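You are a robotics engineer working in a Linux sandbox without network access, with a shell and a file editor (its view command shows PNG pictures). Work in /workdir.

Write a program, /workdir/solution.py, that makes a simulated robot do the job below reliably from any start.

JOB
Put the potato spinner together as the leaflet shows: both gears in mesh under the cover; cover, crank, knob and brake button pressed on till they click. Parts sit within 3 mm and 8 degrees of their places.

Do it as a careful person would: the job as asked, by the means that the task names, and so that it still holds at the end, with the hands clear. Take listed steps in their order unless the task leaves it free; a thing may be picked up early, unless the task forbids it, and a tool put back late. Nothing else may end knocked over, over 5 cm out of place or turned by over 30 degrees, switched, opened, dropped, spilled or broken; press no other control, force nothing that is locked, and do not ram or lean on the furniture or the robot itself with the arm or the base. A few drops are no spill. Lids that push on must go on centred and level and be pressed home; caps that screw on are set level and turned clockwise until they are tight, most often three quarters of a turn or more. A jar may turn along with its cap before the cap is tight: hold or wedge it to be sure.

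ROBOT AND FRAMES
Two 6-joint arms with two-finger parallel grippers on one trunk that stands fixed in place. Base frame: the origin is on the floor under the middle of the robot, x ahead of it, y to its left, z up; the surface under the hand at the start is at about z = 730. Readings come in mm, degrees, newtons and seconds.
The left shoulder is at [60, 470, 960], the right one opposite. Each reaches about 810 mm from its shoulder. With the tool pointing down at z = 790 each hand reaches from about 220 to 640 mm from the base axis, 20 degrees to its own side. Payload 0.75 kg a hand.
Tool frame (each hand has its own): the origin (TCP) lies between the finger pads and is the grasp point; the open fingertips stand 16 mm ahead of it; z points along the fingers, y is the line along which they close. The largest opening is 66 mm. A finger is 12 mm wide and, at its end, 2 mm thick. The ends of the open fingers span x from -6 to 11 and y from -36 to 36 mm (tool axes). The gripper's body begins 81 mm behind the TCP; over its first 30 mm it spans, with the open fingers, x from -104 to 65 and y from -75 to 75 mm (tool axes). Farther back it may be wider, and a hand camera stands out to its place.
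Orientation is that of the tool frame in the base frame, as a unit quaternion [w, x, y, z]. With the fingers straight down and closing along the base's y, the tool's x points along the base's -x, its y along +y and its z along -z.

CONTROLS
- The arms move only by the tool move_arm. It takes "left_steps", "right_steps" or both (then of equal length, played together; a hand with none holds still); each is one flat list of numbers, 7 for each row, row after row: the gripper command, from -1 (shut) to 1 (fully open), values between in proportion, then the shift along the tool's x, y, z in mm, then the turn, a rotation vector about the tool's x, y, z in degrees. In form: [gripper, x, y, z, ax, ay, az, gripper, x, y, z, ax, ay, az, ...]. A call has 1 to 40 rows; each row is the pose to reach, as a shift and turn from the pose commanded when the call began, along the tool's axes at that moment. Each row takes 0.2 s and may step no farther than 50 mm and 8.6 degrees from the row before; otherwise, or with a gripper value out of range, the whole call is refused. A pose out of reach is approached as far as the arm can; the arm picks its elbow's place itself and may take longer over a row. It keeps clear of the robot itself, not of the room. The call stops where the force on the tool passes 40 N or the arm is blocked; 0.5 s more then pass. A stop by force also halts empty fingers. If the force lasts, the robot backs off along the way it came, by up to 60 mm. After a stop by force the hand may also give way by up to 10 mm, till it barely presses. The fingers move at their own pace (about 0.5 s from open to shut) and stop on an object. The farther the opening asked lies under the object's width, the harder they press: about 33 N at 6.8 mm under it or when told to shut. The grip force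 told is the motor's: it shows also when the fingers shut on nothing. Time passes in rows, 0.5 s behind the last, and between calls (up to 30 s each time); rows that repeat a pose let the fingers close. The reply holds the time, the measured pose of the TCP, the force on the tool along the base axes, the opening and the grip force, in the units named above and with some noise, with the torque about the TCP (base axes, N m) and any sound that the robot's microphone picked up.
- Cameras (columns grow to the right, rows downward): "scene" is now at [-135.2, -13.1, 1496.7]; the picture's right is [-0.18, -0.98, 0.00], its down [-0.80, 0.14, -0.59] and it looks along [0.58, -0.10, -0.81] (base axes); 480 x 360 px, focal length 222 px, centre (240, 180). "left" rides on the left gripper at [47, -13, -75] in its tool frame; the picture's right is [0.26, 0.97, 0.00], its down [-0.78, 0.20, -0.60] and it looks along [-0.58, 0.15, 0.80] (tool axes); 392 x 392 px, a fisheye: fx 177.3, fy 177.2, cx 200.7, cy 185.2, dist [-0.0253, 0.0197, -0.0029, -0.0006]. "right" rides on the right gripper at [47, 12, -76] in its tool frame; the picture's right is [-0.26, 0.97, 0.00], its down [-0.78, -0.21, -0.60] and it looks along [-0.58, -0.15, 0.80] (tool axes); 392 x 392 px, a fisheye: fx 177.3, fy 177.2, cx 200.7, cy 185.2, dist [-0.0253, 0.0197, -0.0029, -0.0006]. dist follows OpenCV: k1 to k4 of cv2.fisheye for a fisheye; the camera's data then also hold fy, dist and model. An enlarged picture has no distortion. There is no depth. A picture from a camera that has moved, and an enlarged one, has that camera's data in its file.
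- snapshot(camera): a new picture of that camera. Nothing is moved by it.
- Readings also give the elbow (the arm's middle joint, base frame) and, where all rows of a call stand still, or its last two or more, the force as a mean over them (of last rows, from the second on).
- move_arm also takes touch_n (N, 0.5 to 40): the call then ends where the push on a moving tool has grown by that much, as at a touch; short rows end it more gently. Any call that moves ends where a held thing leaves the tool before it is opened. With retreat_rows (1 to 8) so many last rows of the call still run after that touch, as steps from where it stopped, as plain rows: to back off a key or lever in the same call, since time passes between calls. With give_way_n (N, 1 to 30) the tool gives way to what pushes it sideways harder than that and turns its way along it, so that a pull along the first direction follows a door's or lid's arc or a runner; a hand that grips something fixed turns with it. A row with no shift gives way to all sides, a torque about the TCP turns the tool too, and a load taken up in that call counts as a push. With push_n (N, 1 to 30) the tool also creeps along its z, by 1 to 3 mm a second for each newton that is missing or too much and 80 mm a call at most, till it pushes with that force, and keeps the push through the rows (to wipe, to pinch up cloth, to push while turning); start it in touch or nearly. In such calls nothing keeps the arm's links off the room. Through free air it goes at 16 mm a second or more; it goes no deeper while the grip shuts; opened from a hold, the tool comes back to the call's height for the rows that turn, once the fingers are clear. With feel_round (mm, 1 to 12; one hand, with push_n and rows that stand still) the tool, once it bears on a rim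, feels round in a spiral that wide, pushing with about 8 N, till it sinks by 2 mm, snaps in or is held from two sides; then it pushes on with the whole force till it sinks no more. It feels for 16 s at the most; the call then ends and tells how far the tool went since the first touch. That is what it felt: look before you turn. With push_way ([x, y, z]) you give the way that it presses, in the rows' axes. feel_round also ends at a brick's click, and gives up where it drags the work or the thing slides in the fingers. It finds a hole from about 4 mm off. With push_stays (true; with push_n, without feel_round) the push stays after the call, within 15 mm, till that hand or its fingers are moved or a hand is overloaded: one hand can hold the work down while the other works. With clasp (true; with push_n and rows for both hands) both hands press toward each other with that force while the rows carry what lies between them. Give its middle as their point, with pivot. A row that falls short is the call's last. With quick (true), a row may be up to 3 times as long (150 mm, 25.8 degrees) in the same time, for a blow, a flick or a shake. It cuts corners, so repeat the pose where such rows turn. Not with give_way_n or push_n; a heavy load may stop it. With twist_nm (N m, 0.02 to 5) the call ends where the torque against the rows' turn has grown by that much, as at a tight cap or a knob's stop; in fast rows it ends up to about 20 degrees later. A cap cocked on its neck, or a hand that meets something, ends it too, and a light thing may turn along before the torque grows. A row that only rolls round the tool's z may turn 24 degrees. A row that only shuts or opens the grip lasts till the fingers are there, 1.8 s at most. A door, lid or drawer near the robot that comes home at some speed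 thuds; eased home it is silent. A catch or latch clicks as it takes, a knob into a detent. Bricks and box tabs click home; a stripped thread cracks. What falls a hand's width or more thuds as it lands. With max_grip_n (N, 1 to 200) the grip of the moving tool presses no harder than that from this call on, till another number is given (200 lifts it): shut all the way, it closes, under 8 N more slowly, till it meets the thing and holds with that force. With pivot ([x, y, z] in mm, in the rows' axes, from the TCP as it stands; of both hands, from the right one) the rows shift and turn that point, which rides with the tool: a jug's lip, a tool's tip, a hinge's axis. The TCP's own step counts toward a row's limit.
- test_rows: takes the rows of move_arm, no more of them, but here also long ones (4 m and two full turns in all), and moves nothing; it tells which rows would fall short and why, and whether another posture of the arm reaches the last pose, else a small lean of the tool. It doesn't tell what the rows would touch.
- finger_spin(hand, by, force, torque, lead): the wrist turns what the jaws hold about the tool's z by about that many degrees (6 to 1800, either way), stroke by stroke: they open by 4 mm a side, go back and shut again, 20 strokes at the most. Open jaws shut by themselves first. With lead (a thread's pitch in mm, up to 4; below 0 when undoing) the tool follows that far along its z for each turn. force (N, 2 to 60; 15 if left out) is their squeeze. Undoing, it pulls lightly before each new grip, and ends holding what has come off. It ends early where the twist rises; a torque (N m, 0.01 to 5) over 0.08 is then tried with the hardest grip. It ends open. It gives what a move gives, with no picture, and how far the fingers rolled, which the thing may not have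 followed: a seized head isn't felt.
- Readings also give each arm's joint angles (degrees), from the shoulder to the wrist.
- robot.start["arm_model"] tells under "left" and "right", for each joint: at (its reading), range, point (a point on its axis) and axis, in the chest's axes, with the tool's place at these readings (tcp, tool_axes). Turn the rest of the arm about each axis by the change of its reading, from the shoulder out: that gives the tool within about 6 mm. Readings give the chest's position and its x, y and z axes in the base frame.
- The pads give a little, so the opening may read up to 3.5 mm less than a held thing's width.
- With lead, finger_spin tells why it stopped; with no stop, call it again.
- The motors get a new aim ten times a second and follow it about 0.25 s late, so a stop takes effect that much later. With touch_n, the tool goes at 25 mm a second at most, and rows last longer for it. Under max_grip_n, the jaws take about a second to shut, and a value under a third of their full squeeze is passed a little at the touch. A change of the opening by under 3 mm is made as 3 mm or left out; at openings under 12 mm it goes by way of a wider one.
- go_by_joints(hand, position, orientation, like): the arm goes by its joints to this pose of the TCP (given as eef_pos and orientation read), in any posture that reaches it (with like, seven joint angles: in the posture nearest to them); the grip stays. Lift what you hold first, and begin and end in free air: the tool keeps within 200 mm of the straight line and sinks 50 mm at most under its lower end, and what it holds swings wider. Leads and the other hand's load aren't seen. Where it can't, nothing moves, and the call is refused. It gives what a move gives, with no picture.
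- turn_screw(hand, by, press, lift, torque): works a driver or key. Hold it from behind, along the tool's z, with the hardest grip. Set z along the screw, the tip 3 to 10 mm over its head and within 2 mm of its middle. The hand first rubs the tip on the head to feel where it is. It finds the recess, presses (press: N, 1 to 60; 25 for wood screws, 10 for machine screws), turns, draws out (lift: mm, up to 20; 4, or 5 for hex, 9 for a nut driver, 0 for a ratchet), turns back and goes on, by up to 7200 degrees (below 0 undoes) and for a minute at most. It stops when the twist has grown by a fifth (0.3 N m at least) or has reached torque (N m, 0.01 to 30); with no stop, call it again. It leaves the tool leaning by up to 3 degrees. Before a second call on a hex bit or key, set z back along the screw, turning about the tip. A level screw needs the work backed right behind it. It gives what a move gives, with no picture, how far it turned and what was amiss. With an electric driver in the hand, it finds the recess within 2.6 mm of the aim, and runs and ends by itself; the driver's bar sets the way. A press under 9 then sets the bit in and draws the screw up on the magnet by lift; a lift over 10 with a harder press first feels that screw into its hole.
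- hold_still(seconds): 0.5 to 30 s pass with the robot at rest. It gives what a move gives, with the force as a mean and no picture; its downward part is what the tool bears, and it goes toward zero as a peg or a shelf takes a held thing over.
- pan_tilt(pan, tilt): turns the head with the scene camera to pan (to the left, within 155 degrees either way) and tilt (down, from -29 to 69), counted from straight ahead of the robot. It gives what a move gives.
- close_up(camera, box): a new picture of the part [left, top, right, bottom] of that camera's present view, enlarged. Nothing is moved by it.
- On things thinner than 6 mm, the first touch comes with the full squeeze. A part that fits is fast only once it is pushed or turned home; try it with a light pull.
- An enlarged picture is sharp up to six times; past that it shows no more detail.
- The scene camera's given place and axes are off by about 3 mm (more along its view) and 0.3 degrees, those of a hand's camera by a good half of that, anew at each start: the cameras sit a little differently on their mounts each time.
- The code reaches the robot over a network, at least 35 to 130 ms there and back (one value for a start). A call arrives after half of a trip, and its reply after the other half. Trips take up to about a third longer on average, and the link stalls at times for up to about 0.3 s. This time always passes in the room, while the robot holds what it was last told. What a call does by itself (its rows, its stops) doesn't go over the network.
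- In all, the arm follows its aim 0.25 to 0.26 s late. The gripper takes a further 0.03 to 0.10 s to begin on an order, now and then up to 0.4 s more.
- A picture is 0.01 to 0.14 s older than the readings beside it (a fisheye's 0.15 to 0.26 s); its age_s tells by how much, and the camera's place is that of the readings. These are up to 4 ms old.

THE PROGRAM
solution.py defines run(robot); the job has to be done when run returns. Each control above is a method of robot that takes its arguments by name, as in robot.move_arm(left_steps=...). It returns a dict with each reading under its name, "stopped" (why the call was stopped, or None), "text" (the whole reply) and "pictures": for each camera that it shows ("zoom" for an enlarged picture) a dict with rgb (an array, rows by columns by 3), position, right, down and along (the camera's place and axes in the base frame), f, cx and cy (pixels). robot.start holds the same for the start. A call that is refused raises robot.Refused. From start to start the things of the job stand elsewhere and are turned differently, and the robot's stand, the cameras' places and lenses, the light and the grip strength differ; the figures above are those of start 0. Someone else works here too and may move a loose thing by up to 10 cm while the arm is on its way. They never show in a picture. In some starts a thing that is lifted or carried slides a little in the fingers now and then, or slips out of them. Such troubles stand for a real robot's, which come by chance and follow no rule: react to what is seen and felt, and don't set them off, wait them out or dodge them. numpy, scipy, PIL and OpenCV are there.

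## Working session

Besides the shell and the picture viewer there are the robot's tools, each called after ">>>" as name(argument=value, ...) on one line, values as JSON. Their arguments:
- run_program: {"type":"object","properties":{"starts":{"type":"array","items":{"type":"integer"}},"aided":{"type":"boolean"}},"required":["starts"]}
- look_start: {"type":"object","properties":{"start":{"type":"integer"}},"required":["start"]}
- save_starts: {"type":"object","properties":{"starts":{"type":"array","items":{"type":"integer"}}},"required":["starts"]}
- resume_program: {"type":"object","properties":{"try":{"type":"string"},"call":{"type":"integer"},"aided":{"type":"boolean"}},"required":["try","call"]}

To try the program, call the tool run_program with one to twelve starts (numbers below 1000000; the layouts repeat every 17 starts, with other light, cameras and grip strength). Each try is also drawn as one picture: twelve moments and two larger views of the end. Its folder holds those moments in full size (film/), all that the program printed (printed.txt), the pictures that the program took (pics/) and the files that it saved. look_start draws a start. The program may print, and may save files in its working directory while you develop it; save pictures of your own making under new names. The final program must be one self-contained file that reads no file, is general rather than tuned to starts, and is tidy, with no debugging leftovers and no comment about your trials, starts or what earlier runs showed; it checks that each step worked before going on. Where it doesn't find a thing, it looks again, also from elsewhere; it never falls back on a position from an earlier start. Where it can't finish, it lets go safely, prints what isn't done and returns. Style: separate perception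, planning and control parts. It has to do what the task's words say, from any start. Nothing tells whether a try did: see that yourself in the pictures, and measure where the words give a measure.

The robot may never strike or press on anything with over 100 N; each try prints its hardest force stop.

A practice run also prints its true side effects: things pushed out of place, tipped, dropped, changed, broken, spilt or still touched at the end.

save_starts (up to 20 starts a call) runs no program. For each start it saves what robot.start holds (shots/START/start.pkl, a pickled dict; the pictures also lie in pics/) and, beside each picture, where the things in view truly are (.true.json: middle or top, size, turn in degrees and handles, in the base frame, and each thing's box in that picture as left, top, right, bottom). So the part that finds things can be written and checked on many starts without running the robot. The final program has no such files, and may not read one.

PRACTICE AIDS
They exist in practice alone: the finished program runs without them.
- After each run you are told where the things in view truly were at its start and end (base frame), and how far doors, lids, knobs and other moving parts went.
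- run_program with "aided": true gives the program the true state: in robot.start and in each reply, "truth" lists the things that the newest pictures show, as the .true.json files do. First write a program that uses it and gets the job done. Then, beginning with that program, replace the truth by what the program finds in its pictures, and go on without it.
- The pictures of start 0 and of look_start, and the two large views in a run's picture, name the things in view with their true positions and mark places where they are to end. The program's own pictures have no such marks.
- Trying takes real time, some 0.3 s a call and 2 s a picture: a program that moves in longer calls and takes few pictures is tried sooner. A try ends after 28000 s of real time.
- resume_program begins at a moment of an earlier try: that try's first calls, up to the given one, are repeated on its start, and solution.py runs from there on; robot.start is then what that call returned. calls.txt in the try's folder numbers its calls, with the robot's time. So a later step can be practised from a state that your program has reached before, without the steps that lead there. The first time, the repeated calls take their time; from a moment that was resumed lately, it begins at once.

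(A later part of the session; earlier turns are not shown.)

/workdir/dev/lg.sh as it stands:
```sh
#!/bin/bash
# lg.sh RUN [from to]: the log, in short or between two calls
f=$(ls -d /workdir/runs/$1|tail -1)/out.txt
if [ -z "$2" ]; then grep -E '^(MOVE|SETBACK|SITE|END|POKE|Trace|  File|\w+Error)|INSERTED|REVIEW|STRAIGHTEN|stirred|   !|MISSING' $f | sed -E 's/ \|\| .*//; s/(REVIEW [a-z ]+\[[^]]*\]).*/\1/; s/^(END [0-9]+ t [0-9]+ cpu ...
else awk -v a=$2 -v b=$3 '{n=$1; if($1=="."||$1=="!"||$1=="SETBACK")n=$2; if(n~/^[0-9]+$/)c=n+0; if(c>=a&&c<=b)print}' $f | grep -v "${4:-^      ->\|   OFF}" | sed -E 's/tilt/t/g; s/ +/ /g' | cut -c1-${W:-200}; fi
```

>>> resume_program(try="031_start19", call=324, aided=true)

```text
start 19: the program ran to its end; ended at 1121 s after 561 calls; force stops 0; side effects: none; picture: runs/032_start19/film.png
truly, at the start (base frame, mm): spinner bowl middle [487.0, 12.0, 777.0], turned 0.0 degrees; spinner basket middle [461.0, 254.0, 782.0], turned -123.0 degrees; spinner lid middle [505.0, -208.0, 749.0], turned -89.0 degrees; small gear middle [247.0, 311.0, 738.0], turned -74.0 degrees; large gear middle [286.0, 47.0, 747.0], turned -72.0 degrees; gear cover middle [273.0, 198.0, 742.0], turned -80.0 degrees; spinner crank middle [350.0, -137.0, 744.0], turned -7.0 degrees; crank knob middle [271.0, -62.0, 743.0], turned 61.0 degrees; brake button middle [311.0, -398.0, 742.0], turned 68.0 degrees; yellow silk gerbera middle [445.0, -512.0, 759.0], turned 106.0 degrees; yellow silk gerbera middle [335.0, -512.0, 759.0], turned 106.0 degrees; wooden flower rest middle [390.0, -542.0, 746.0], turned -90.0 degrees; spinner leaflet middle [720.0, 21.0, 863.0], turned -88.0 degrees; yellow silk gerbera middle [390.0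, -572.0, 759.0], turned -74.0 degrees; yellow silk gerbera middle [500.0, -572.0, 759.0], turned -74.0 degrees; yellow silk gerbera middle [280.0, -572.0, 759.0], turned -74.0 degrees
truly, at the end (base frame, mm): spinner bowl middle [461.0, 12.0, 777.0], turned -66.0 degrees; spinner basket middle [462.0, 12.0, 793.0], turned -90.0 degrees; spinner lid middle [462.0, 12.0, 835.0], turned 89.0 degrees; large gear middle [464.0, 57.0, 849.0], turned -3.0 degrees; gear cover middle [464.0, 42.0, 841.0], turned 92.0 degrees; spinner crank middle [465.0, 79.0, 868.0], turned 87.0 degrees; crank knob middle [467.0, 105.0, 882.0], turned -140.0 degrees; brake button middle [524.0, -2.0, 841.0], turned 179.0 degrees; yellow silk gerbera middle [335.0, -512.0, 759.0], turned 106.0 degrees; yellow silk gerbera middle [445.0, -512.0, 759.0], turned 106.0 degrees; wooden flower rest middle [390.0, -542.0, 746.0], turned -90.0 degrees; yellow silk gerbera middle [280.0, -572.0, 759.0], turned -74.0 degrees; yellow silk gerbera middle [390.0, -572.0, 759.0], turned -74.0 degrees; yellow silk gerbera middle [500.0, -572.0, 759.0], turned -74.0 degrees; marble foot middle [400.0, -785.0, 745.0], turned 0.0 degrees
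The spinner is together.
```

```bash
cd /workdir; dev/lg.sh 032_start19; grep -E 'sight (large gear|crank)' runs/032_start19/out.txt | cut -c1-150
```

```text
MOVE large gear left final w20 2.2 [283.7 46. 759.1] t [-2.1 -9.6] yaw 77.9 > [458.9 52.6 860.8] t [ 8.8 -4.6] yaw 152.6
 ! offset [-2.3 -0.2 0. 0. 0. 3. ]
 INSERTED large gear [-1.5 -1.3 2.3 -0.2 -0.1 3.2]
 REVIEW large gear [ 0.2 -0.3 1. -0.5 -1.2 1.3]
MOVE cover left final w53 3.4 [270.4 220.5 751.7] t [-3.8 18.8] yaw 100.9 > [460.4 14.6 850.6] t [ 1.2 -19.6] yaw -86.4
 ! offset [1.4 1.8 0. 0. 0. 3. ]
 stirred [ 0.8 3.3 -7. 0.7 -0. 0.4] [-1. 1. 6.]
 stirred [ 0.1 2.4 -6.9 0.8 0.2 0.5] [-8. 6. 8.]
 stirred [-0.2 1.6 -6.9 0.7 0.3 0.4] [-7. 6. 7.]
 INSERTED cover [ 2.8 3.5 3. 1.3 -1.6 -0.5]
 REVIEW cover [-0.5 -0.4 1.1 0.3 -0.4 2.1]
POKE cover left 0.5110126609219111
 ! 488 l [463. 29. 873.] F [-0. 0. 20.] heard: snap
MOVE crank right final w26 3.6 [ 322.6 -133. 750.6] t [ 26.6 -10.7] yaw 158.1 > [459.5 50.8 874.8] t [ 6.4 27.9] yaw -102.8
 ! offset [ 2.2 -0.7 0. 0. 0. -3. ]
 stirred [ -0.2 -5.2 -13.1 -0.9 0.7 0.1] [-5. -6. 5.]
 stirred [ 1.2 -3.8 -12.9 -0.8 0.6 -0.3] [-5. -6. 6.]
 stirred [ 3.6 -0.3 -2.7 0.7 -0.1 -0.1] [-7. -7. 4.]
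 INSERTED crank [-1.2 -0.1 2.5 -1.9 0.5 -2.8]
 REVIEW crank [-1.5 -1.5 2.2 -0.6 -0.1 -2.3]
POKE crank left 0.5102778671588808
 ! 604 l [463. 53. 890.] F [ 3. -3. 22.] heard: snap
MOVE knob left stop w27 8.7 [267. -70.4 755.7] t [ -8.6 -13.6] yaw 59.9 > [330.4 155.4 754.7] t [11.2 11.2] yaw -135.0
MOVE knob left final w27 4.5 [336. 163.6 752.7] t [-28. -28.3] yaw 45.4 > [455.2 95.7 901.3] t [32.4 17.6] yaw 28.5
 ! offset [-2. 1.1 0. 0. 0. 0. ]
 INSERTED knob [ 0.1 1.3 0.3 -0.3 -0.7 0.2]
 REVIEW knob [ 0. 1.7 2. -1.9 0.4 -0. ]
POKE knob left 0.16876254244165204
 ! 758 l [467. 98. 919.] F [-2. 10. 15.] heard: snap
STRAIGHTEN left -5.5 lid [462, 11] y89 t0 z816 | crank [465, 79] y84 t2 z852
STRAIGHTEN left -2.8 lid [462, 11] y89 t0 z816 | crank [464, 79] y86 t2 z852
STRAIGHTEN left -1.8 lid [462, 11] y89 t0 z816 | crank [464, 79] y87 t2 z852
MOVE brake button right final w24 2.8 [ 307.6 -395.5 759.1] t [ 11.2 -26.2] yaw 112.7 > [520.8 -9.1 856.5] t [20.5 20. ] yaw -135.7
 ! offset [ 1.1 -2. 0. 0. 0. 0. ]
 ! 869 r [518. -3. 860.] F [-9. -7. 10.] heard: snap
 INSERTED brake button [ 0.4 -0.5 0.6 -0.6 0.4 0.1]
 REVIEW brake button [-0.6 -0.6 1.4 0.2 -0.2 0. ]
END 885 t 1121 cpu 39
332 l sight large gear v4 score 0.79 n 922 share 1.00 [284.9  44.1 730.2] tilt [0.  0.1] yaw 17.4 d [ 1.3 -1.6 -0.3 -0.2 -0.  -0.4]
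341 l sight large gear v5 score 0.75 n 537 share 0.91 [284.8  44.2 730.4] tilt [-0.1 -0. ] yaw 17.4 d [-0.1  0.1  0.2  0.1 -0.1 -0. ]
393 l sight large gear v12 score 0.76 n 1126 share 1.00 [458.3  52.1 832.8] tilt [-0.   0.2] yaw 95.8 d [ 0.2 -0.3  1.  -0.5 -1.2  1.3]
505 r sight large gear v31 score 0.70 n 396 share 0.81 [458.9  59.9 833.3] tilt [-0.2 -0.1] yaw 92.0 d [-1.  -1.3  0.7 -0.  -1.4 -1.1]
508 r sight crank v32 score 0.80 n 407 share 1.00 [ 328.6 -134.5  731.1] tilt [-0.1  0. ] yaw -6.4 d [ 2.1  0.   1.1 -0.  -0.1  0.6]
515 r sight crank v33 score 0.78 n 537 share 0.99 [ 328.1 -134.5  731.5] tilt [-0.1 -0.1] yaw -6.3 d [ 0.1  0.2  0.6  0.  -0.   0. ]
581 r sight crank v40 score 0.78 n 561 share 1.00 [459.   58.4 856.2] tilt [0.1 0.4] yaw 89.1 d [-1.5 -1.5  2.2 -0.6 -0.1 -2.3]
587 l sight crank v43 score 0.72 n 519 share 1.00 [460.8  53.4 855.7] tilt [-0.   0.2] yaw 88.5 d [-0.8 -0.2  1.9 -1.1  0.1 -0.2]
672 l sight crank v50 score 0.68 n 644 share 1.00 [463.   53.5 855.8] tilt [-0.1  0.2] yaw 88.4 d [-0.4  0.3  1.9 -0.6  0.6 -0.1]
736 l sight crank v59 score 0.74 n 304 share 0.55 [462.2  54.2 855.5] tilt [-0.   2.1] yaw 88.3 d [-0.1  1.4  2.4 -2.9  0.4 -0.2]
744 l sight crank v64 score 0.69 n 679 share 1.00 [461.2  54.5 855.8] tilt [0.5 1.5] yaw 88.1 d [-1.2  1.1  3.3 -1.4  0.9  0. ]
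770 l sight crank v67 score 0.74 n 752 share 1.00 [462.   53.9 855.2] tilt [0.  1.6] yaw 83.8 d [-0.8  1.3  2.5 -1.7  0.3 -3.9]
788 l sight crank v69 score 0.74 n 745 share 1.00 [461.9  53.6 855.1] tilt [0.1 1.5] yaw 86.5 d [-0.7  1.   2.2 -1.6  0.2 -2.8]
805 l sight crank v71 score 0.74 n 756 share 1.00 [462.1  53.4 855.1] tilt [0.1 1.5] yaw 87.4 d [-0.7  0.9  2.  -1.6  0.1 -1.8]
```

```bash
cd /workdir; ls; ls src dev; wc -l src/*
```

```text
dev
pics
runs
shots
solution.py
src
src_030
src_031
start0
dev:
PP.pkl
__pycache__
build.py
bv.pkl
cal.pkl
data.py
dbg.py
ed.py
ex.py
fake.py
hooks.py
init1.pkl
lg.sh
lib0.py
maps.py
models0.py
models1.py
models2.py
pfit.py
rec.py
s_off.py
sheet.py
st.py
t1.py
t10.py
t11.py
t12.py
t13.py
t14.py
t15.py
t16.py
t17.py
t18.py
t19.py
t2.py
t20.py
t21.py
t22.py
t23.py
t24.py
t3.py
t30.py
t31.py
t32.py
t33.py
t34.py
t35.py
t36.py
t4.py
t5.py
t6.py
t7.py
t8.py
t9.py
tr.py
two.sh
vs.py
world.py

src:
__pycache__
a_geometry.py
b_shapes.py
c_fit.py
d_parts.py
e_linkage.py
f_space.py
g_sight.py
g_survey.py
h_arm.py
header.txt
i_plan.py
j_hand.py
k_job.py
      0 src/__pycache__
     87 src/a_geometry.py
    120 src/b_shapes.py
    227 src/c_fit.py
    137 src/d_parts.py
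     53 src/e_linkage.py
    129 src/f_space.py
    153 src/g_sight.py
    116 src/g_survey.py
    179 src/h_arm.py
      6 src/header.txt
    134 src/i_plan.py
    242 src/j_hand.py
    352 src/k_job.py
   1935 total
```

```bash
cd /workdir; cat src/header.txt; cat src/k_job.py
```

```text
"""Puts the potato spinner together as its leaflet shows.

The head camera finds the parts, and models of their shapes are fitted to close-ups from the hands' cameras.
The bowl is set where both arms reach it; then each part is lowered onto its seat by sight and touch,
checked, and, where the leaflet says so, pressed till it clicks.
"""
from j_hand import *
# ============================================================================
# Control: the job
# ============================================================================

ATTEMPTS = 6
TOUR = [(0, 10), (70, 0), (-70, 0), (0, 30), (0, 0), (40, 30), (-40, 20)]


class Stuck(Exception):
    """The job cannot go on."""


class Job:
    def __init__(self, robot):
        self.bench, self.sounds, self.scene = Bench(), [], Camera(robot, "scene")
        self.hands = {side: Hand(robot, side, self.bench, self.sounds) for side in ("left", "right")}
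        self.linkages = {side: hand.arm.linkage for side, hand in self.hands.items()}
        self.bench.table = Table(np.array([hand.arm.tool[:3, 3] for hand in self.hands.values()]), np.zeros((0, 2)), self.scene.lens.eye)
        self.clicked, self.fixed, self.site, self.whim = [], [BASKET, LID], None, 0.0

    def run(self):
        self.persist(self.calibrate)
        self.persist(self.make_room)
        for step in LEAFLET:
            self.persist(self.fit, step)
            if step.spot:
                self.persist(self.click)
            if step.part is KNOB:
                self.persist(self.straighten)
            dev.checkpoint(self, step)  # dev

    def persist(self, action, *arguments):
        """Looks round and does something; after a setback, frees the hands and begins it again in another way."""
        for attempt in range(ATTEMPTS):
            self.whim = 0.8 * attempt
            try:
                self.free_hands()
                self.look_round()
                return action(*arguments)
            except Setback as setback:
                print("Setback: %s." % setback)
                dev.setback(self, setback)  # dev
                reason = str(setback)
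        raise Stuck(reason)

    def hand(self, side):
        """One hand, with the other one out of its way."""
        for other, hand in self.hands.items():
            if other != side:
                hand.park()
        return self.hands[side]

    def free_hands(self):
        """Puts back what a hand still holds, and parks both arms."""
        for hand in self.hands.values():
            if hand.load and hand.arm.gap < 1.2:
                hand.load = None
            if hand.arm.tool[2, 3] < TABLE + 190:
                hand.arm.rise(25)
            if hand.load:
                hand.set_down(hand.source, looking=False)
            hand.arm.tip = shift(*FINGERTIP)
            hand.park()

    # Looking ----------------------------------------------------------------

    def look_round(self):
        """Checks that the parts stand where they were, and finds those that do not."""
        bench = self.bench
        view = self.scene.close_up(np.array([[x, y, TABLE] for x in (220, 720) for y in (-480, 480)]), 10)
        dev.overview(self, view)  # dev
        first = not bench.places
        for part in SEARCH_ORDER:
            if part is bench.top or part not in bench.built:
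                self.look_for(self.scene, view, part)
        if first and bench.places:
            kit = np.concatenate([apply(frame, part.skin) for part, frame in bench.things()])
            bench.table = Table(kit, bare_table(view, kit), view.eye)
        dev.surveyed(self)  # dev

    def look_for(self, camera, view, part):
        bench, known = self.bench, self.bench.places.get(part)
        thing, others = bench.whole(part), bench.others(*bench.group(part))
        if known is not None and known[2, 3] > TABLE + 50 and part not in bench.built:
            return
        points = prospects(view, thing, others)
        if known is not None:
            middle = apply(known, thing.shape.middle)
            if view.hidden(apply(known, thing.skin), others).mean() > 0.3 or any(length((point - middle)[:2]) < 16 for point in points):
                return
            points.append(np.r_[middle[:2], TABLE])
        frame = find(camera, thing, points, others)
        if frame is not None:
            rest = min(thing.stands, key=lambda stand: abs(stand[2, 2] - frame[2, 2]))
            frame = settled(frame, raised(rest, TABLE))
            bench.note(part, frame if known is None or part.lies else part.twin(frame, known), 5.0)
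        elif part not in bench.built:
            bench.forget(part)

    def seek(self, part):
        """Makes sure that a part's place is known, if need be by looking over the table with the hands' cameras."""
        for x, y in ((270, 300), (270, 90), (270, -90), (270, -300), (500, -300), (500, -100), (500, 100), (500, 300)):
            if part in self.bench.places:
                return
            hand = self.hand("left" if y > 0 else "right")
            tool = vantage(hand.arm.linkage, self.bench.relief(), (x, y, TABLE), 190, roll=30 * self.whim)
            if tool is not None:
                hand.travel(tool)
                self.look_for(hand.camera, hand.camera.snapshot(), part)
        if part not in self.bench.places:
            raise Setback("the %s is nowhere to be seen" % part.name)

    def seek_on_spinner(self, hand, step):
        """Looks for a part that may have dropped onto the lid, from where the hand is."""
        bench, part, lid = self.bench, step.part, self.bench.places[LID]
        points = prospects(hand.camera.snapshot(), part, bench.others(), lid[2, 3])
        points = [point for point in points if length(point - lid[:3, 3]) < LID.radius]
        frame = find(hand.camera, part, [apply(bench.seat(step), part.middle), *points], bench.others())
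        if frame is not None:
            bench.places[part] = frame

    def calibrate(self):
        """Each hand looks at the parts near it from several sides, to learn how far its readings are off."""
        bench = self.bench
        for side, linkage in self.linkages.items():
            hand = self.hand(side)
            near = sorted(bench.places, key=lambda part: length(bench.places[part][:3, 3] - linkage.shoulder))
            plain = [part for part in near if part in (LID, COVER, LARGE_GEAR)][:1]
            parts = plain * 3 + [part for part in near if part not in [*plain, BOWL]][:3] + [BOWL]
            for part, (roll, tilt) in list(zip(parts, TOUR))[len(hand.camera.sightings):]:
                if part in bench.places:
                    middle = apply(bench.places[part], part.shape.middle)
                    tool = vantage(linkage, bench.relief(), middle, 70 + 0.6 * part.radius, roll, tilt)
                    if tool is not None:
                        hand.travel(tool)
                        hand.sight(part, 14, 6)

    # Moving parts -----------------------------------------------------------

    def fetch(self, part, goals, coming=(), to_seat=False):
        """Brings a part into a hand that can set it at one of the goals, where the `coming` things will stand too."""
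        bench = self.bench
        for _ in range(6):
            self.seek(part)
            goal_relief = Relief([*bench.things(part), *coming], bench.table) if coming else None
            move = next_move(self.linkages, part, bench.places[part], goals(), bench.relief(part), goal_relief, self.whim)
            dev.planned(part, move)  # dev
            if move is None:
                raise Setback("there is no way to get hold of the %s" % part.name)
            hand = self.hand(move.side)
            if move.final and to_seat:
                hand.travel(raised(move.goal @ move.hold, 50))
                hand.sight_base(part)
            if hand.pick(part, move):
                if move.final:
                    return hand, move.goal
                hand.set_down(move.goal)
        raise Setback("the %s does not come to hand" % part.name)

    def make_room(self):
        """Chooses where to build, clears that site and sets the bowl there."""
        bench = self.bench
        for part in PARTS:
            self.seek(part)
        if self.site is None:
            point = best_site(self.linkages, bench.relief(), bench.places, self.fixed)
            self.site = shift(*point) @ turn(z=easiest_heading(self.linkages, bench.places, point))
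        dev.note('SITE', self.site[:2, 3], heading(self.site[:3, 0]))  # dev
        spinner = [(part, seats(self.site)[part]) for part in (BOWL, LID, COVER)]
        for part in PARTS[3:]:
            if part not in self.fixed and in_the_way(self.linkages, bench.table, part, bench.places[part], spinner):
                stops = free_stops(self.linkages, Relief([*bench.things(part), *spinner], bench.table), part)
                if not stops or self.whim > 2:
                    self.fixed.append(part)
                    self.site = None
                    raise Setback("the %s cannot be moved aside" % part.name)
                hand, goal = self.fetch(part, lambda: stops, spinner)
                hand.set_down(goal)
        if length((bench.places[BOWL] - self.site)[:2, 3]) > 15:
            self.free_hands()
            self.look_round()
            hand, goal = self.fetch(BOWL, lambda: [self.site])
            hand.set_down(goal)
        bench.note(BOWL, pose([*bench.places[BOWL][:2, 3], TABLE], self.site[:3, :3]))

    # Putting together -------------------------------------------------------

    def fit(self, step):
        """Sets a part on its seat, and checks that it sits there. A part that is lost may be on its seat or near it."""
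        bench, heard = self.bench, len(self.sounds)
        if step.part not in bench.places and LID in bench.built:
            seat = bench.seat(step)[:3, 3]
            hand = self.hand(min(self.hands, key=lambda side: length(seat - self.linkages[side].shoulder)))
            if self.review(hand, step, roll=wrap(110 * self.whim, 240)):
                return
            self.seek_on_spinner(hand, step)
        hand, like = self.fetch(step.part, lambda: [bench.seat(step)], to_seat=True)
        self.insert(hand, step, like)
        hand.let_go()
        if not self.review(hand, step, roll=hand.arm.joints[5]):
            raise Setback("the %s is not on its seat" % step.part.name)
        if "snap" in self.sounds[heard:]:
            self.clicked.append(step.part)

    def insert(self, hand, step, like):
        """Lowers the load onto its seat. Where it does not go on, it is lifted and aimed anew."""
        bench, arm, part = self.bench, hand.arm, step.part
        hand.travel(hand.goal(bench.seat(step, like), step.entry + (100 if part is BASKET else 45)))
        hand.sight_load()
        if np.isinf(trouble(arm.linkage, bench.relief(), hand.goal(bench.seat(step, like))[None], min(WIDEST, arm.gap + 14), 30)[0]):
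            raise Setback("the %s sits askew in the fingers" % part.name)
        for _ in range(3):
            if not arm.lower(hand.goal(bench.seat(step, like), step.entry + 11)):
                hand.check_load()
                raise Setback("something is in the way of the %s" % part.name)
            if LID in bench.built:
                hand.sight(LID)
            hand.sight_load()
            seat = bench.seat(step, like)
            arm.work_in(hand.goal(seat), step.entry, 1.5 if part.period else 0.0)
            hand.sight_load()
            miss = difference(hand.carried, seat)
            dev.note('   INSERTED', part.name, miss.round(1))  # dev
            if miss[2] < SEATED:
                return
            arm.ease()
            arm.rise(step.entry + 15 - miss[2])
        raise Setback("the %s does not go on" % part.name)

    def review(self, hand, step, roll):
        """Tells whether a part is seen on its seat; if so, it counts as built."""
        bench, part = self.bench, step.part
        bench.places[part] = bench.seat(step)
        tool = vantage(hand.arm.linkage, bench.relief(), apply(bench.places[part], part.shape.middle), 65 + 0.5 * part.radius, roll)
        hand.travel(raised(hand.arm.tool, 30) if tool is None else tool)
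        if part is KNOB:
            hand.sight_base(part)
            bench.places[part] = bench.seat(step)
        bench.built.append(part)
        top, level = bench.top, seats(shift(z=TABLE))[bench.top]
        whole = hand.locate(bench.whole(top), bench.places[top], bench.others(*bench.built), 6, 6)
        if whole.score > LOCKED:
            bench.refine(top, whole.frame)
        seat = bench.places[part]
        fit = whole if part is top else hand.locate(part, seat, bench.others(part), 4, 6)
        found = part.twin(fit.frame, seat)
        miss = difference(found, settled(seat, level) if part is top else seat)
        dev.reviewed(self, step, miss)  # dev
        bench.note(top, settled(bench.places[top], level))
        if fit.score > LOCKED + 0.05 and length(miss[:2]) < 3.5 and abs(miss[2]) < SEATED and length(miss[3:5]) < 5:
            bench.places[part] = bench.places[part] @ turn(z=miss[5])
            return True
        bench.built.remove(part)
        bench.forget(part)
        if part is top and fit.score > LOCKED:
            bench.places[part] = found
        return False

    def click(self):
        """Presses home what has not clicked yet. When a fit is heard to come undone, the earlier ones are pressed again."""
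        steps = [step for step in LEAFLET if step.spot and step.part in self.bench.built]
        for step in steps:
            for most in (26, 33, 36):
                if step.part not in self.clicked and self.press(step, most):
                    self.clicked.append(step.part)
        while "pop" in self.sounds:
            self.sounds.remove("pop")
            any(self.press(step, 26) for step in steps)

    def press(self, step, most):
        """Presses on a part with the tips of the shut fingers, with at most this force. Tells whether it clicked."""
        bench = self.bench
        point, relief = apply(bench.places[step.part], step.spot), bench.relief()
        pokes = {side: poke(linkage, relief, point) for side, linkage in self.linkages.items()}
        side = min(pokes, key=lambda side: pokes[side][2])
        (tool, corner, cost), hand = pokes[side], self.hand(side)
        dev.note('POKE', step.part.name, side, cost)  # dev
        if np.isinf(cost):
            raise Setback("no hand gets at the %s" % step.part.name)
        arm, heard = hand.arm, len(self.sounds)
        hand.travel(raised(tool, 45))
        hand.sight_base(step.part)
        tool = shift(*(apply(bench.places[step.part], step.spot) - point)) @ tool
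        arm.grip(0)
        arm.tip = corner
        arm.lower(raised(tool, 8))
        arm.touch_down(tool, 1.5)
        way, total = -UP - step.slant * bench.places[step.base][:3, 0], 0.0
        while "snap" not in self.sounds[heard:] and length(arm.force) < most and arm.miss(tool)[2] < 6 and total < 1.8 * most:
            total += 2.5
            if not arm.lean(2.5 * way):
                total = 0.0
                break
            dev.descending(arm, arm.miss(tool))  # dev
        arm.lean(-(total + 3) * way)
        arm.rise(30)
        arm.tip = shift(*FINGERTIP)
        bench.note(LID, settled(bench.places[LID], bench.anchors[LID][0]))
        return "snap" in self.sounds[heard:]

    def straighten(self):
        """Turns the crank till it points straight outward, by shutting the fingers on the knob where that is to go."""
        bench, last = self.bench, np.inf

        def aim():
            angle = twist(bench.places[LID], bench.places[CRANK])
            hub = levelled(bench.places[CRANK])
            return angle, hub @ turn(z=-np.clip(angle, -15, 15)) @ inverse(bench.places[CRANK]) @ bench.places[KNOB]

        while True:
            costs = {side: trouble(linkage, bench.relief(KNOB), aim()[1] @ STRADDLE.holds, WIDEST, HOVER)
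                     for side, linkage in self.linkages.items()}
            side = min(costs, key=lambda side: costs[side].min())
            hand, hold = self.hand(side), STRADDLE.holds[costs[side].argmin()]
            hand.travel(raised(aim()[1] @ hold, 40))
            hand.sight_base(KNOB)
            angle, knob = aim()
            dev.note('STRAIGHTEN', side, round(angle, 1), dev.truths([LID, CRANK]))  # dev
            if abs(angle) < 2 or last - 0.5 < abs(angle) < 4:
                return
            if abs(angle) > last - 0.5 or np.isinf(costs[side].min()):
                raise Setback("the crank does not turn outward")
            if hand.arm.lower(knob @ hold):
                hand.arm.grip(STRADDLE.width - 2)
                hand.arm.grip(STRADDLE.opening)
                change = knob @ inverse(bench.places[KNOB])
                bench.places.update({part: change @ bench.places[part] for part in (CRANK, KNOB)})
            hand.arm.rise(30)
            last = abs(angle)

    def finish(self):
        """Leaves the hands empty and clear, and prints what is not done."""
        for _ in range(3):
            try:
                self.free_hands()
                break
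            except Setback as setback:
                print("Setback: %s." % setback)
        undone = ["the %s is not on" % step.part.name for step in LEAFLET if step.part not in self.bench.built]
        undone += ["the %s was not heard to click" % step.part.name for step in LEAFLET
                   if step.spot and step.part in self.bench.built and step.part not in self.clicked]
        print("Not done: %s." % "; ".join(undone) if undone else "The spinner is together.")


def run(robot):
    job = Job(robot)
    try:
        job.run()
    except Stuck as reason:
        print("Giving up: %s." % reason)
    job.finish()
```

```bash
cd /workdir; cat src/j_hand.py src/h_arm.py
```

```text
from g_survey import *
from h_arm import *
from i_plan import *
# ============================================================================
# Perception: what is known of the things on the table
# ============================================================================


def settled(frame, like):
    """The pose at the height and tilt of another one."""
    return pose([*frame[:2, 3], like[2, 3]], rotation(twist(like, frame) * UP) @ like[:3, :3])


class Bench:
    """`places` are as they were last seen. `anchors` are where things rest on the level, for the cameras to learn from."""

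    def __init__(self):
        self.places, self.anchors, self.built, self.table = {}, {}, [BOWL], None

    @property
    def top(self):
        """The part by which the spinner, as far as it is built, is best seen."""
        return self.built[:3][-1]

    def note(self, part, frame, spread=40.0):
        """The part has come to rest at a new place, which is known within `spread` mm."""
        self.refine(part, frame)
        self.anchors[part] = frame, spread

    def refine(self, part, frame):
        if part in self.built and part in self.places:
            change = frame @ inverse(self.places[part])
            self.places.update({other: change @ self.places[other] for other in self.built})
        self.places[part] = frame

    def forget(self, part):
        self.anchors.pop(part, None)
        return self.places.pop(part, None)

    def things(self, *without):
        return [(part, frame) for part, frame in self.places.items() if part not in without]

    def relief(self, *without):
        return Relief(self.things(*without), self.table)

    def others(self, *without):
        return [(part.shape, frame) for part, frame in self.things(*without) if part is not BOWL]

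    def group(self, part):
        return self.built if part in self.built else [part]

    def whole(self, part):
        """The part with what shows of all that is built together with it, as one thing."""
        if part not in self.built[1:]:
            return part
        lofts = {other: other.shape.lofts for other in self.built}
        if LID in lofts:
            lofts.update({BOWL: (), BASKET: SPINDLE.lofts})
        if COVER in lofts:
            lofts.update({BASKET: (), SMALL_GEAR: (), LARGE_GEAR: GEAR_POST})
        return self.joined(part, lofts)

    def joined(self, part, lofts):
        """One thing, with the frame of a part, from the lofts of several."""
        into = inverse(self.places[part])
        shape = Shape(*[apply(into @ self.places[other], rings) for other in lofts for rings in lofts[other]])
        return Part(part.name, shape, part.period, [], rest=seats(np.eye(4))[part])

    def seat(self, step, like=None):
        """Where a part belongs now; of its twin poses, the one most like another."""
        seat = levelled(self.places[step.base] @ step.seat)
        if step.part is LARGE_GEAR:
            seat = seat @ turn(z=-wrap(twist(seat, self.places[SMALL_GEAR]), SMALL_GEAR.pitch) / 2)
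        return seat if like is None else step.part.twin(seat, like)


# ============================================================================
# Control: a hand, which is an arm with its camera and what it holds
# ============================================================================

LOCKED = 0.45


class Hand:
    def __init__(self, robot, side, bench, sounds):
        self.arm, self.bench = Arm(robot, side, sounds), bench
        self.camera = HandCamera(robot, self.arm)
        self.load, self.grasp, self.source = None, None, None

    @property
    def carried(self):
        return self.arm.tool @ self.grasp

    def goal(self, frame, height=0.0):
        """The tool's pose that has the load so far above a pose."""
        return raised(frame, height) @ inverse(self.grasp)

    def travel(self, tool):
        riders = np.r_[GRIPPER, finger_shape(WIDEST).skin(10.0)]
        if self.load:
            riders = np.r_[riders, apply(self.grasp, self.load.skin)]
        else:
            self.arm.opening = WIDEST
        if not self.arm.follow(route(self.arm.linkage, self.bench.relief(), self.arm.tool, tool, riders)):
            self.check_load()
            raise Setback("the arm met something on its way")
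        if length(self.arm.miss(tool)[:3]) > 30:
            raise Setback("the arm fell short")

    def park(self):
        shoulder = self.arm.linkage.shoulder
        home = shift(*shoulder) @ shift(260, 20 * np.sign(shoulder[1]), 70) @ DOWN
        if length(self.arm.miss(home)[:3]) > 30:
            self.travel(home)

    def locate(self, thing, frame, others, radius, twists):
        """The fit of a thing that stands within `radius` mm and `twists` degrees of a pose."""
        doubt, round_ = self.camera.doubt, not thing.period and frame[2, 2] > 0.5
        angles = [0] if round_ else sorted(np.arange(-twists, twists + 1, 6), key=abs)
        guesses = [nudged(frame, np.r_[np.zeros(5), angle]) for angle in angles]
        view = self.camera.close_up(np.concatenate([apply(guess, thing.shape.points) for guess in guesses]), radius + 3 * doubt + 2)
        others = others + ([(self.load.shape, self.carried)] if self.load else [])
        prior = leeway(radius + 2, 2 * doubt, doubt, 0.1 if round_ else min(twists / 2 + 3, 10))
        fit = search(view, thing.shape, guesses, radius + 3 * doubt, prior, others)
        fit = Fit(view, thing.shape, keyed(view, thing, fit.frame, others) if twists else fit.frame, prior, others, reach=4)
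        if thing.colour:
            fit.score *= min(1.0, 0.6 + colour_share(fit, thing, apply(fit.frame, thing.skin), others))
        dev.located(self, thing, frame, view, fit, others)  # dev
        return fit

    def sight(self, part, radius=4.0, twists=0.0):
        """Finds a part, with all that is built together with it, near its known place. Returns how far off it was."""
        bench, frame = self.bench, self.bench.places[part]
        fit = self.locate(bench.whole(part), frame, bench.others(*bench.group(part)), radius, twists)
        if fit.score < LOCKED:
            if part not in bench.built:
                bench.forget(part)
            raise Setback("the %s is not where it was" % part.name)
        found = fit.frame
        if part in bench.anchors:
            anchor, doubt = bench.anchors[part][0], self.camera.doubt
            if length((found - anchor)[:2, 3]) > 8 + 4 * doubt or abs(twist(anchor, found)) > 10 + doubt:
                bench.anchors[part] = settled(found, anchor), 40.0
            found = self.camera.learn(fit, *bench.anchors[part]) @ found
            dev.learnt(self, found)  # dev
        bench.refine(part, found)
        return difference(found, frame)

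    def sight_turn(self, part):
        """The large gear and the crank turn freely, so each is looked at on its own for which way it points."""
        bench, frame = self.bench, self.bench.places[part]
        lofts = {part: GEAR_POST if part is LARGE_GEAR else part.shape.lofts}
        if KNOB in bench.built:
            lofts[KNOB] = KNOB.shape.lofts
        for twists in (12, part.period / 2):
            fit = self.locate(bench.joined(part, lofts), frame, bench.others(*lofts), 3, twists)
            if fit.score > LOCKED + 0.1 and length((fit.frame - frame)[:2, 3]) < 5:
                change = frame @ turn(z=wrap(twist(frame, fit.frame), part.period)) @ inverse(frame)
                bench.places.update({each: change @ bench.places[each] for each in lofts})
                return
        raise Setback("the %s cannot be made out" % part.name)

    def sight_base(self, part):
        """Finds the spinner, with all that bears on where a part belongs."""
        self.sight(self.bench.top, 8, 6)
        if part in (CRANK, KNOB):
            self.sight_turn(CRANK if CRANK in self.bench.built else LARGE_GEAR)

    def sight_load(self, radius=2.0):
        """Finds how the part sits in the fingers, unless they hide it. Returns how far it has slid since the last time."""
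        self.check_load()
        part, frame, others = self.load, self.carried, self.bench.others()
        view = self.camera.close_up(apply(frame, part.shape.points), radius + 6)
        if view.hidden(apply(frame, part.skin)).mean() > 0.85:
            return 0.0
        prior = leeway(radius + 1, radius + 1, radius, radius + 1 if part.period else 0.2, frame[:3, 2])
        fit = max((search(view, shape, [frame], radius, prior, others, level=False) for shape in part.held), key=lambda fit: fit.score)
        if fit.score < 0.7:
            wide = search_in_grip(view, part.held[-1], self.arm.tool, frame, prior / 4, others)
            fit = wide if wide.score > fit.score + 0.04 else fit
        dev.held(self, view, fit)  # dev
        if fit.score < LOCKED:
            raise Setback("the %s has slipped in the fingers" % part.name)
        self.grasp = self.arm.tip = inverse(self.arm.tool) @ fit.frame
        return length(apply(fit.frame @ inverse(frame), apply(self.arm.tool, FINGERTIP)) - apply(self.arm.tool, FINGERTIP))

    def check_load(self):
        if self.load and self.arm.gap < 1.2:
            name = self.load.name
            self.load, self.arm.tip = None, shift(*FINGERTIP)
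            raise Setback("the %s has fallen out of the fingers" % name)

    def pick(self, part, move):
        """Takes a part. Tells whether it stood as the move expects; if not, it is left there."""
        arm, bench = self.arm, self.bench
        twin = inverse(bench.places[part]) @ move.source
        self.travel(raised(move.source @ move.hold, HOVER))
        change = self.sight(part, 12, 12)
        if length(change[:2]) > 12 or length(change[3:]) > 10:
            return False
        arm.opening = move.grip.opening
        arm.lower(raised(bench.places[part] @ twin @ move.hold, 22), tolerance=1.0)
        self.sight(part)
        tool = bench.places[part] @ twin @ move.hold
        arm.lower(tool)
        dev.note('   down', difference(tool, arm.tool).round(1), arm.force.round(0))  # dev
        miss = arm.miss(tool)
        if max(length(miss[:2]), -miss[2]) > 4.5:
            bench.table.snags.append(tool)
            raise Setback("the fingers do not get round the %s" % part.name)
        arm.ease()
        arm.grip(0)
        dev.note('   gap', arm.gap)  # dev
        if arm.gap < 1.2 or abs(arm.gap + 1 - move.grip.width) > 4.5:
            arm.grip(move.grip.opening)
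            raise Setback("the fingers have no proper hold on the %s" % part.name)
        self.load, self.source = part, bench.forget(part) @ twin
        self.grasp = inverse(arm.tool) @ self.source
        arm.rise(20)
        if self.sight_load() > 10:
            raise Setback("the %s has slid too far in the fingers" % part.name)
        return True

    def let_go(self):
        """Opens the fingers and lifts them clear. Returns where the load was left."""
        frame = self.carried
        self.arm.ease()
        self.arm.grip(self.arm.gap + 15)
        self.load, self.arm.tip = None, shift(*FINGERTIP)
        self.arm.rise(35)
        return frame

    def set_down(self, frame, looking=True):
        """Sets the load down on the table."""
        part = self.load
        self.travel(self.goal(frame, 30))
        if looking:
            self.sight_load()
        self.arm.lower(self.goal(frame, 8), tolerance=2.0)
        self.arm.touch_down(self.goal(frame), 2.0)
        self.check_load()
        self.bench.note(part, settled(self.let_go(), frame))
import re
from e_linkage import *
from f_space import *
import hooks as dev  # dev
# ============================================================================
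# Control: one arm
# ============================================================================

WAIST_PLAY = 0.2
GAIN, BAND = 0.5, 0.5
FRICTION = 2200.0
SEATED = 6.0
STIFFNESS = np.array([0.75, 3.5, 3.5, 0.18, 0.65, 0.18])


class Setback(Exception):
    """A step did not work out, and has to be begun again."""


class Arm:
    """Moves one arm. Its joints read a little off (`offsets`) and stick, so that they trail their aim (`lag`)."""

    def __init__(self, robot, side, sounds):
        self.robot, self.side, self.sounds = robot, side, sounds
        self.linkage = Linkage(robot.start, side)
        self.offsets, self.lag, self.opening = np.zeros(6), np.zeros(6), WIDEST
        self.tip = shift(*FINGERTIP)
        self.read(robot.start)

    def read(self, reply):
        w, x, y, z = reply[self.side + "_orientation"]
        self.reading = pose(reply[self.side + "_eef_pos"], Rotation.from_quat([x, y, z, w]).as_matrix())
        self.joints = self.linkage.joints(self.reading)
        self.force = np.array(reply.get(self.side + "_mean force", reply[self.side + "_contact_force"]))
        self.gap = reply[self.side + "_finger_gap"]
        self.sounds += re.findall("snap|pop", str(reply.get("heard")))
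        self.reply = reply  # dev

    @property
    def tool(self):
        return self.linkage.tool(self.joints + self.offsets)

    @property
    def bearing(self):
        """The upward force on the tool, beyond what the joints' friction can feign."""
        return self.force[2] - FRICTION / length((self.reading[:3, 3] - self.linkage.shoulder)[:2])

    def send(self, changes, rests=1):
        """One call, whose rows change the joints' aim by so much. Tells whether it ran to its end."""
        before, aim = self.joints, self.joints + self.lag
        steps = inverse(self.linkage.tool(aim)) @ self.linkage.tool(aim + np.array([*changes, *[changes[-1]] * rests]))
        rows = [[2 * self.opening / WIDEST - 1, *step[:3, 3], *rotation_vector(step)] for step in steps]
        try:
            reply = self.robot.move_arm(**{self.side + "_steps": [float(value) for value in np.ravel(rows)]})
        except self.robot.Refused as refusal:
            raise Setback("a move was refused: %s" % refusal)
        self.read(reply)
        self.lag = np.zeros(6) if reply["stopped"] else self.lag + changes[-1] + before - self.joints
        dev.moved(self)  # dev
        return not reply["stopped"]

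    def grip(self, opening):
        self.opening = float(np.clip(opening, 0, WIDEST))
        self.send([np.zeros(6)], rests=3)

    def follow(self, path):
        """Moves smoothly through a list of true joint angles."""
        path = np.array([self.joints, *(np.array(path) - self.offsets)])
        dense = np.concatenate([np.linspace(a, b, 12, endpoint=False) for a, b in zip(path, path[1:])] + [path[-1:]])
        tools = self.linkage.tool(dense)
        steps = np.array([difference(b, a) for a, b in zip(tools, tools[1:])])
        effort = np.max([np.linalg.norm(steps[:, :3], axis=1) / 28, np.linalg.norm(steps[:, 3:], axis=1) / 5,
                         np.abs(np.diff(dense, axis=0)).max(axis=1) / 7], axis=0)
        spent = np.r_[0, np.cumsum(effort + 1e-9)]
        count = int(np.ceil(spent[-1])) + 1
        share = np.linspace(0, 1, count + 1)[1:]
        share -= 0.5 * np.sin(2 * np.pi * share) / (2 * np.pi)
        rows = np.column_stack([np.interp(share * spent[-1], spent, column) for column in dense.T])
        origin = path[0]
        for first in range(0, count, 20):
            chunk = rows[first:first + 20]
            if not self.send(chunk - origin, rests=int(first + 20 >= count)):
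                return False
            origin = chunk[-1]
        self.lag = np.clip(self.lag, -2.5, 2.5)
        return True

    def miss(self, tool):
        """How far the working point is from where it would be with the tool at a pose, and the turn that is left."""
        return difference(tool @ self.tip, self.tool @ self.tip)

    def correct(self, tool, drop=0.0):
        """One small step: part of the way to the vertical line through a pose, and `drop` mm down."""
        miss, aim = self.miss(tool), self.joints + self.lag
        aside = miss[:2] * (GAIN if length(miss[:2]) < 2 else 0.8)
        turned = miss[3:] * np.clip(1 - BAND / (length(miss[3:]) + 1e-9), 0, 0.8)
        moved = nudged(self.linkage.tool(aim) @ self.tip, np.r_[aside, -drop, turned]) @ inverse(self.tip)
        change = self.linkage.joints(moved) - aim
        self.lag[0] = np.clip(self.lag[0], -WAIST_PLAY, WAIST_PLAY)
        if abs(change[0]) > 0.02:
            change[0] += np.sign(change[0]) * WAIST_PLAY - self.lag[0]
        count = int(np.ceil(max(np.abs(change).max() / 2, abs(drop) / 8, 1)))
        return self.send([change * (row + 1) / count for row in range(count)])

    def lower(self, tool, tolerance=0.8):
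        """Comes down the vertical line to a pose. Tells whether it got there without meeting anything."""
        for attempt in range(40):
            miss = self.miss(tool)
            height = -miss[2]
            aside = length(miss[:2]) + max(0.0, length(miss[3:]) - 0.8) - attempt / 30 + min(height, 0) / 2
            if height < 0.8 and aside < tolerance:
                break
            drop = min(height, max(2.5, height / 2.5)) if aside < tolerance + height / 5 else 0.0
            if not self.correct(tool, max(drop, 0)) or self.bearing > 7:
                return False
        return True

    def touch_down(self, tool, force, gate=np.inf):
        """Comes down toward a pose in small steps, till something bears the tool with this force or it is well past.
        It slows down `gate` mm above the pose as long as it is not well aimed, and gives way to what guides it."""
        for attempt in range(60):
            miss = self.miss(tool)
            dev.descending(self, miss)  # dev
            if miss[2] > 9 or attempt and self.bearing > force:
                break
            guided = attempt and self.bearing > 0.5
            if guided:
                tool = shift(*-miss[:2]) @ tool
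            waiting = not guided and 0 < -miss[2] - gate < 4.5 and length(miss[:2]) > 0.7 + attempt / 40
            if not self.correct(tool, 0.7 if waiting else 2.5):
                break

    def stir(self, radius, angle):
        """Takes the working point round and back, and rocks it about the vertical, with the push that it has."""
        aim, rows = self.joints + self.lag, []
        for share in np.linspace(0, np.pi, 17)[1:]:
            aside = radius * min(1.0, 2.5 * np.sin(share)) * np.array([np.cos(3 * share), np.sin(3 * share)])
            step = np.r_[aside, 0, 0, 0, angle * np.sin(2 * share)]
            rows.append(self.linkage.joints(nudged(self.linkage.tool(aim) @ self.tip, step) @ inverse(self.tip)) - aim)
        self.send(rows)

    def work_in(self, tool, entry, angle):
        """Lowers the load to a pose, with which it engages `entry` mm above. Where it catches, it is stirred till it sinks."""
        self.touch_down(tool, 4.0, gate=entry)
        for radius in (2.0, 3.0, 4.0):
            height = -self.miss(tool)[2]
            if height < SEATED:
                break
            self.stir(radius, angle * radius)
            miss = self.miss(tool)
            dev.note('   stirred', miss.round(1), self.force.round(0))  # dev
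            if -miss[2] < height - 1.5:
                tool = nudged(tool @ self.tip, -miss * [1, 1, 0, 0, 0, 1]) @ inverse(self.tip)
            if self.bearing < 4:
                self.touch_down(tool, 4.0)

    def rise(self, height):
        """Goes straight up. The shoulder sticks the longest, so its aim leads until it gives."""
        start, joints = self.tool, self.joints
        for lead in (0.9, 0.4, 0.4, 0.4, 0.4, 0.4, 0.4, 0.4):
            if self.joints[1] < joints[1] - 0.1:
                break
            self.send([np.array([0, -lead, 0, 0, 0, 0])], rests=0)
        done = 0.0
        while done < height:
            step = min(5 + done, height - done)
            self.correct(within_reach(self.linkage, raised(start, done)), -step)
            done += step

    def ease(self):
        """Takes the push off what the tool touches, by aiming at where it is."""
        self.send([-self.lag])

    def lean(self, force):
        """Changes the aim so that the working point presses with this much more force, a vector in N."""
        points = (self.linkage.tool(self.joints + np.r_[np.zeros((1, 6)), np.eye(6) / 100]) @ self.tip)[:, :3, 3]
        change = np.degrees(points[1:] - points[0]) / 10 @ force / STIFFNESS
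        count = int(np.ceil(np.abs(change).max() / 1.5))
        return self.send([change * (row + 1) / count for row in range(count)], rests=2)
```

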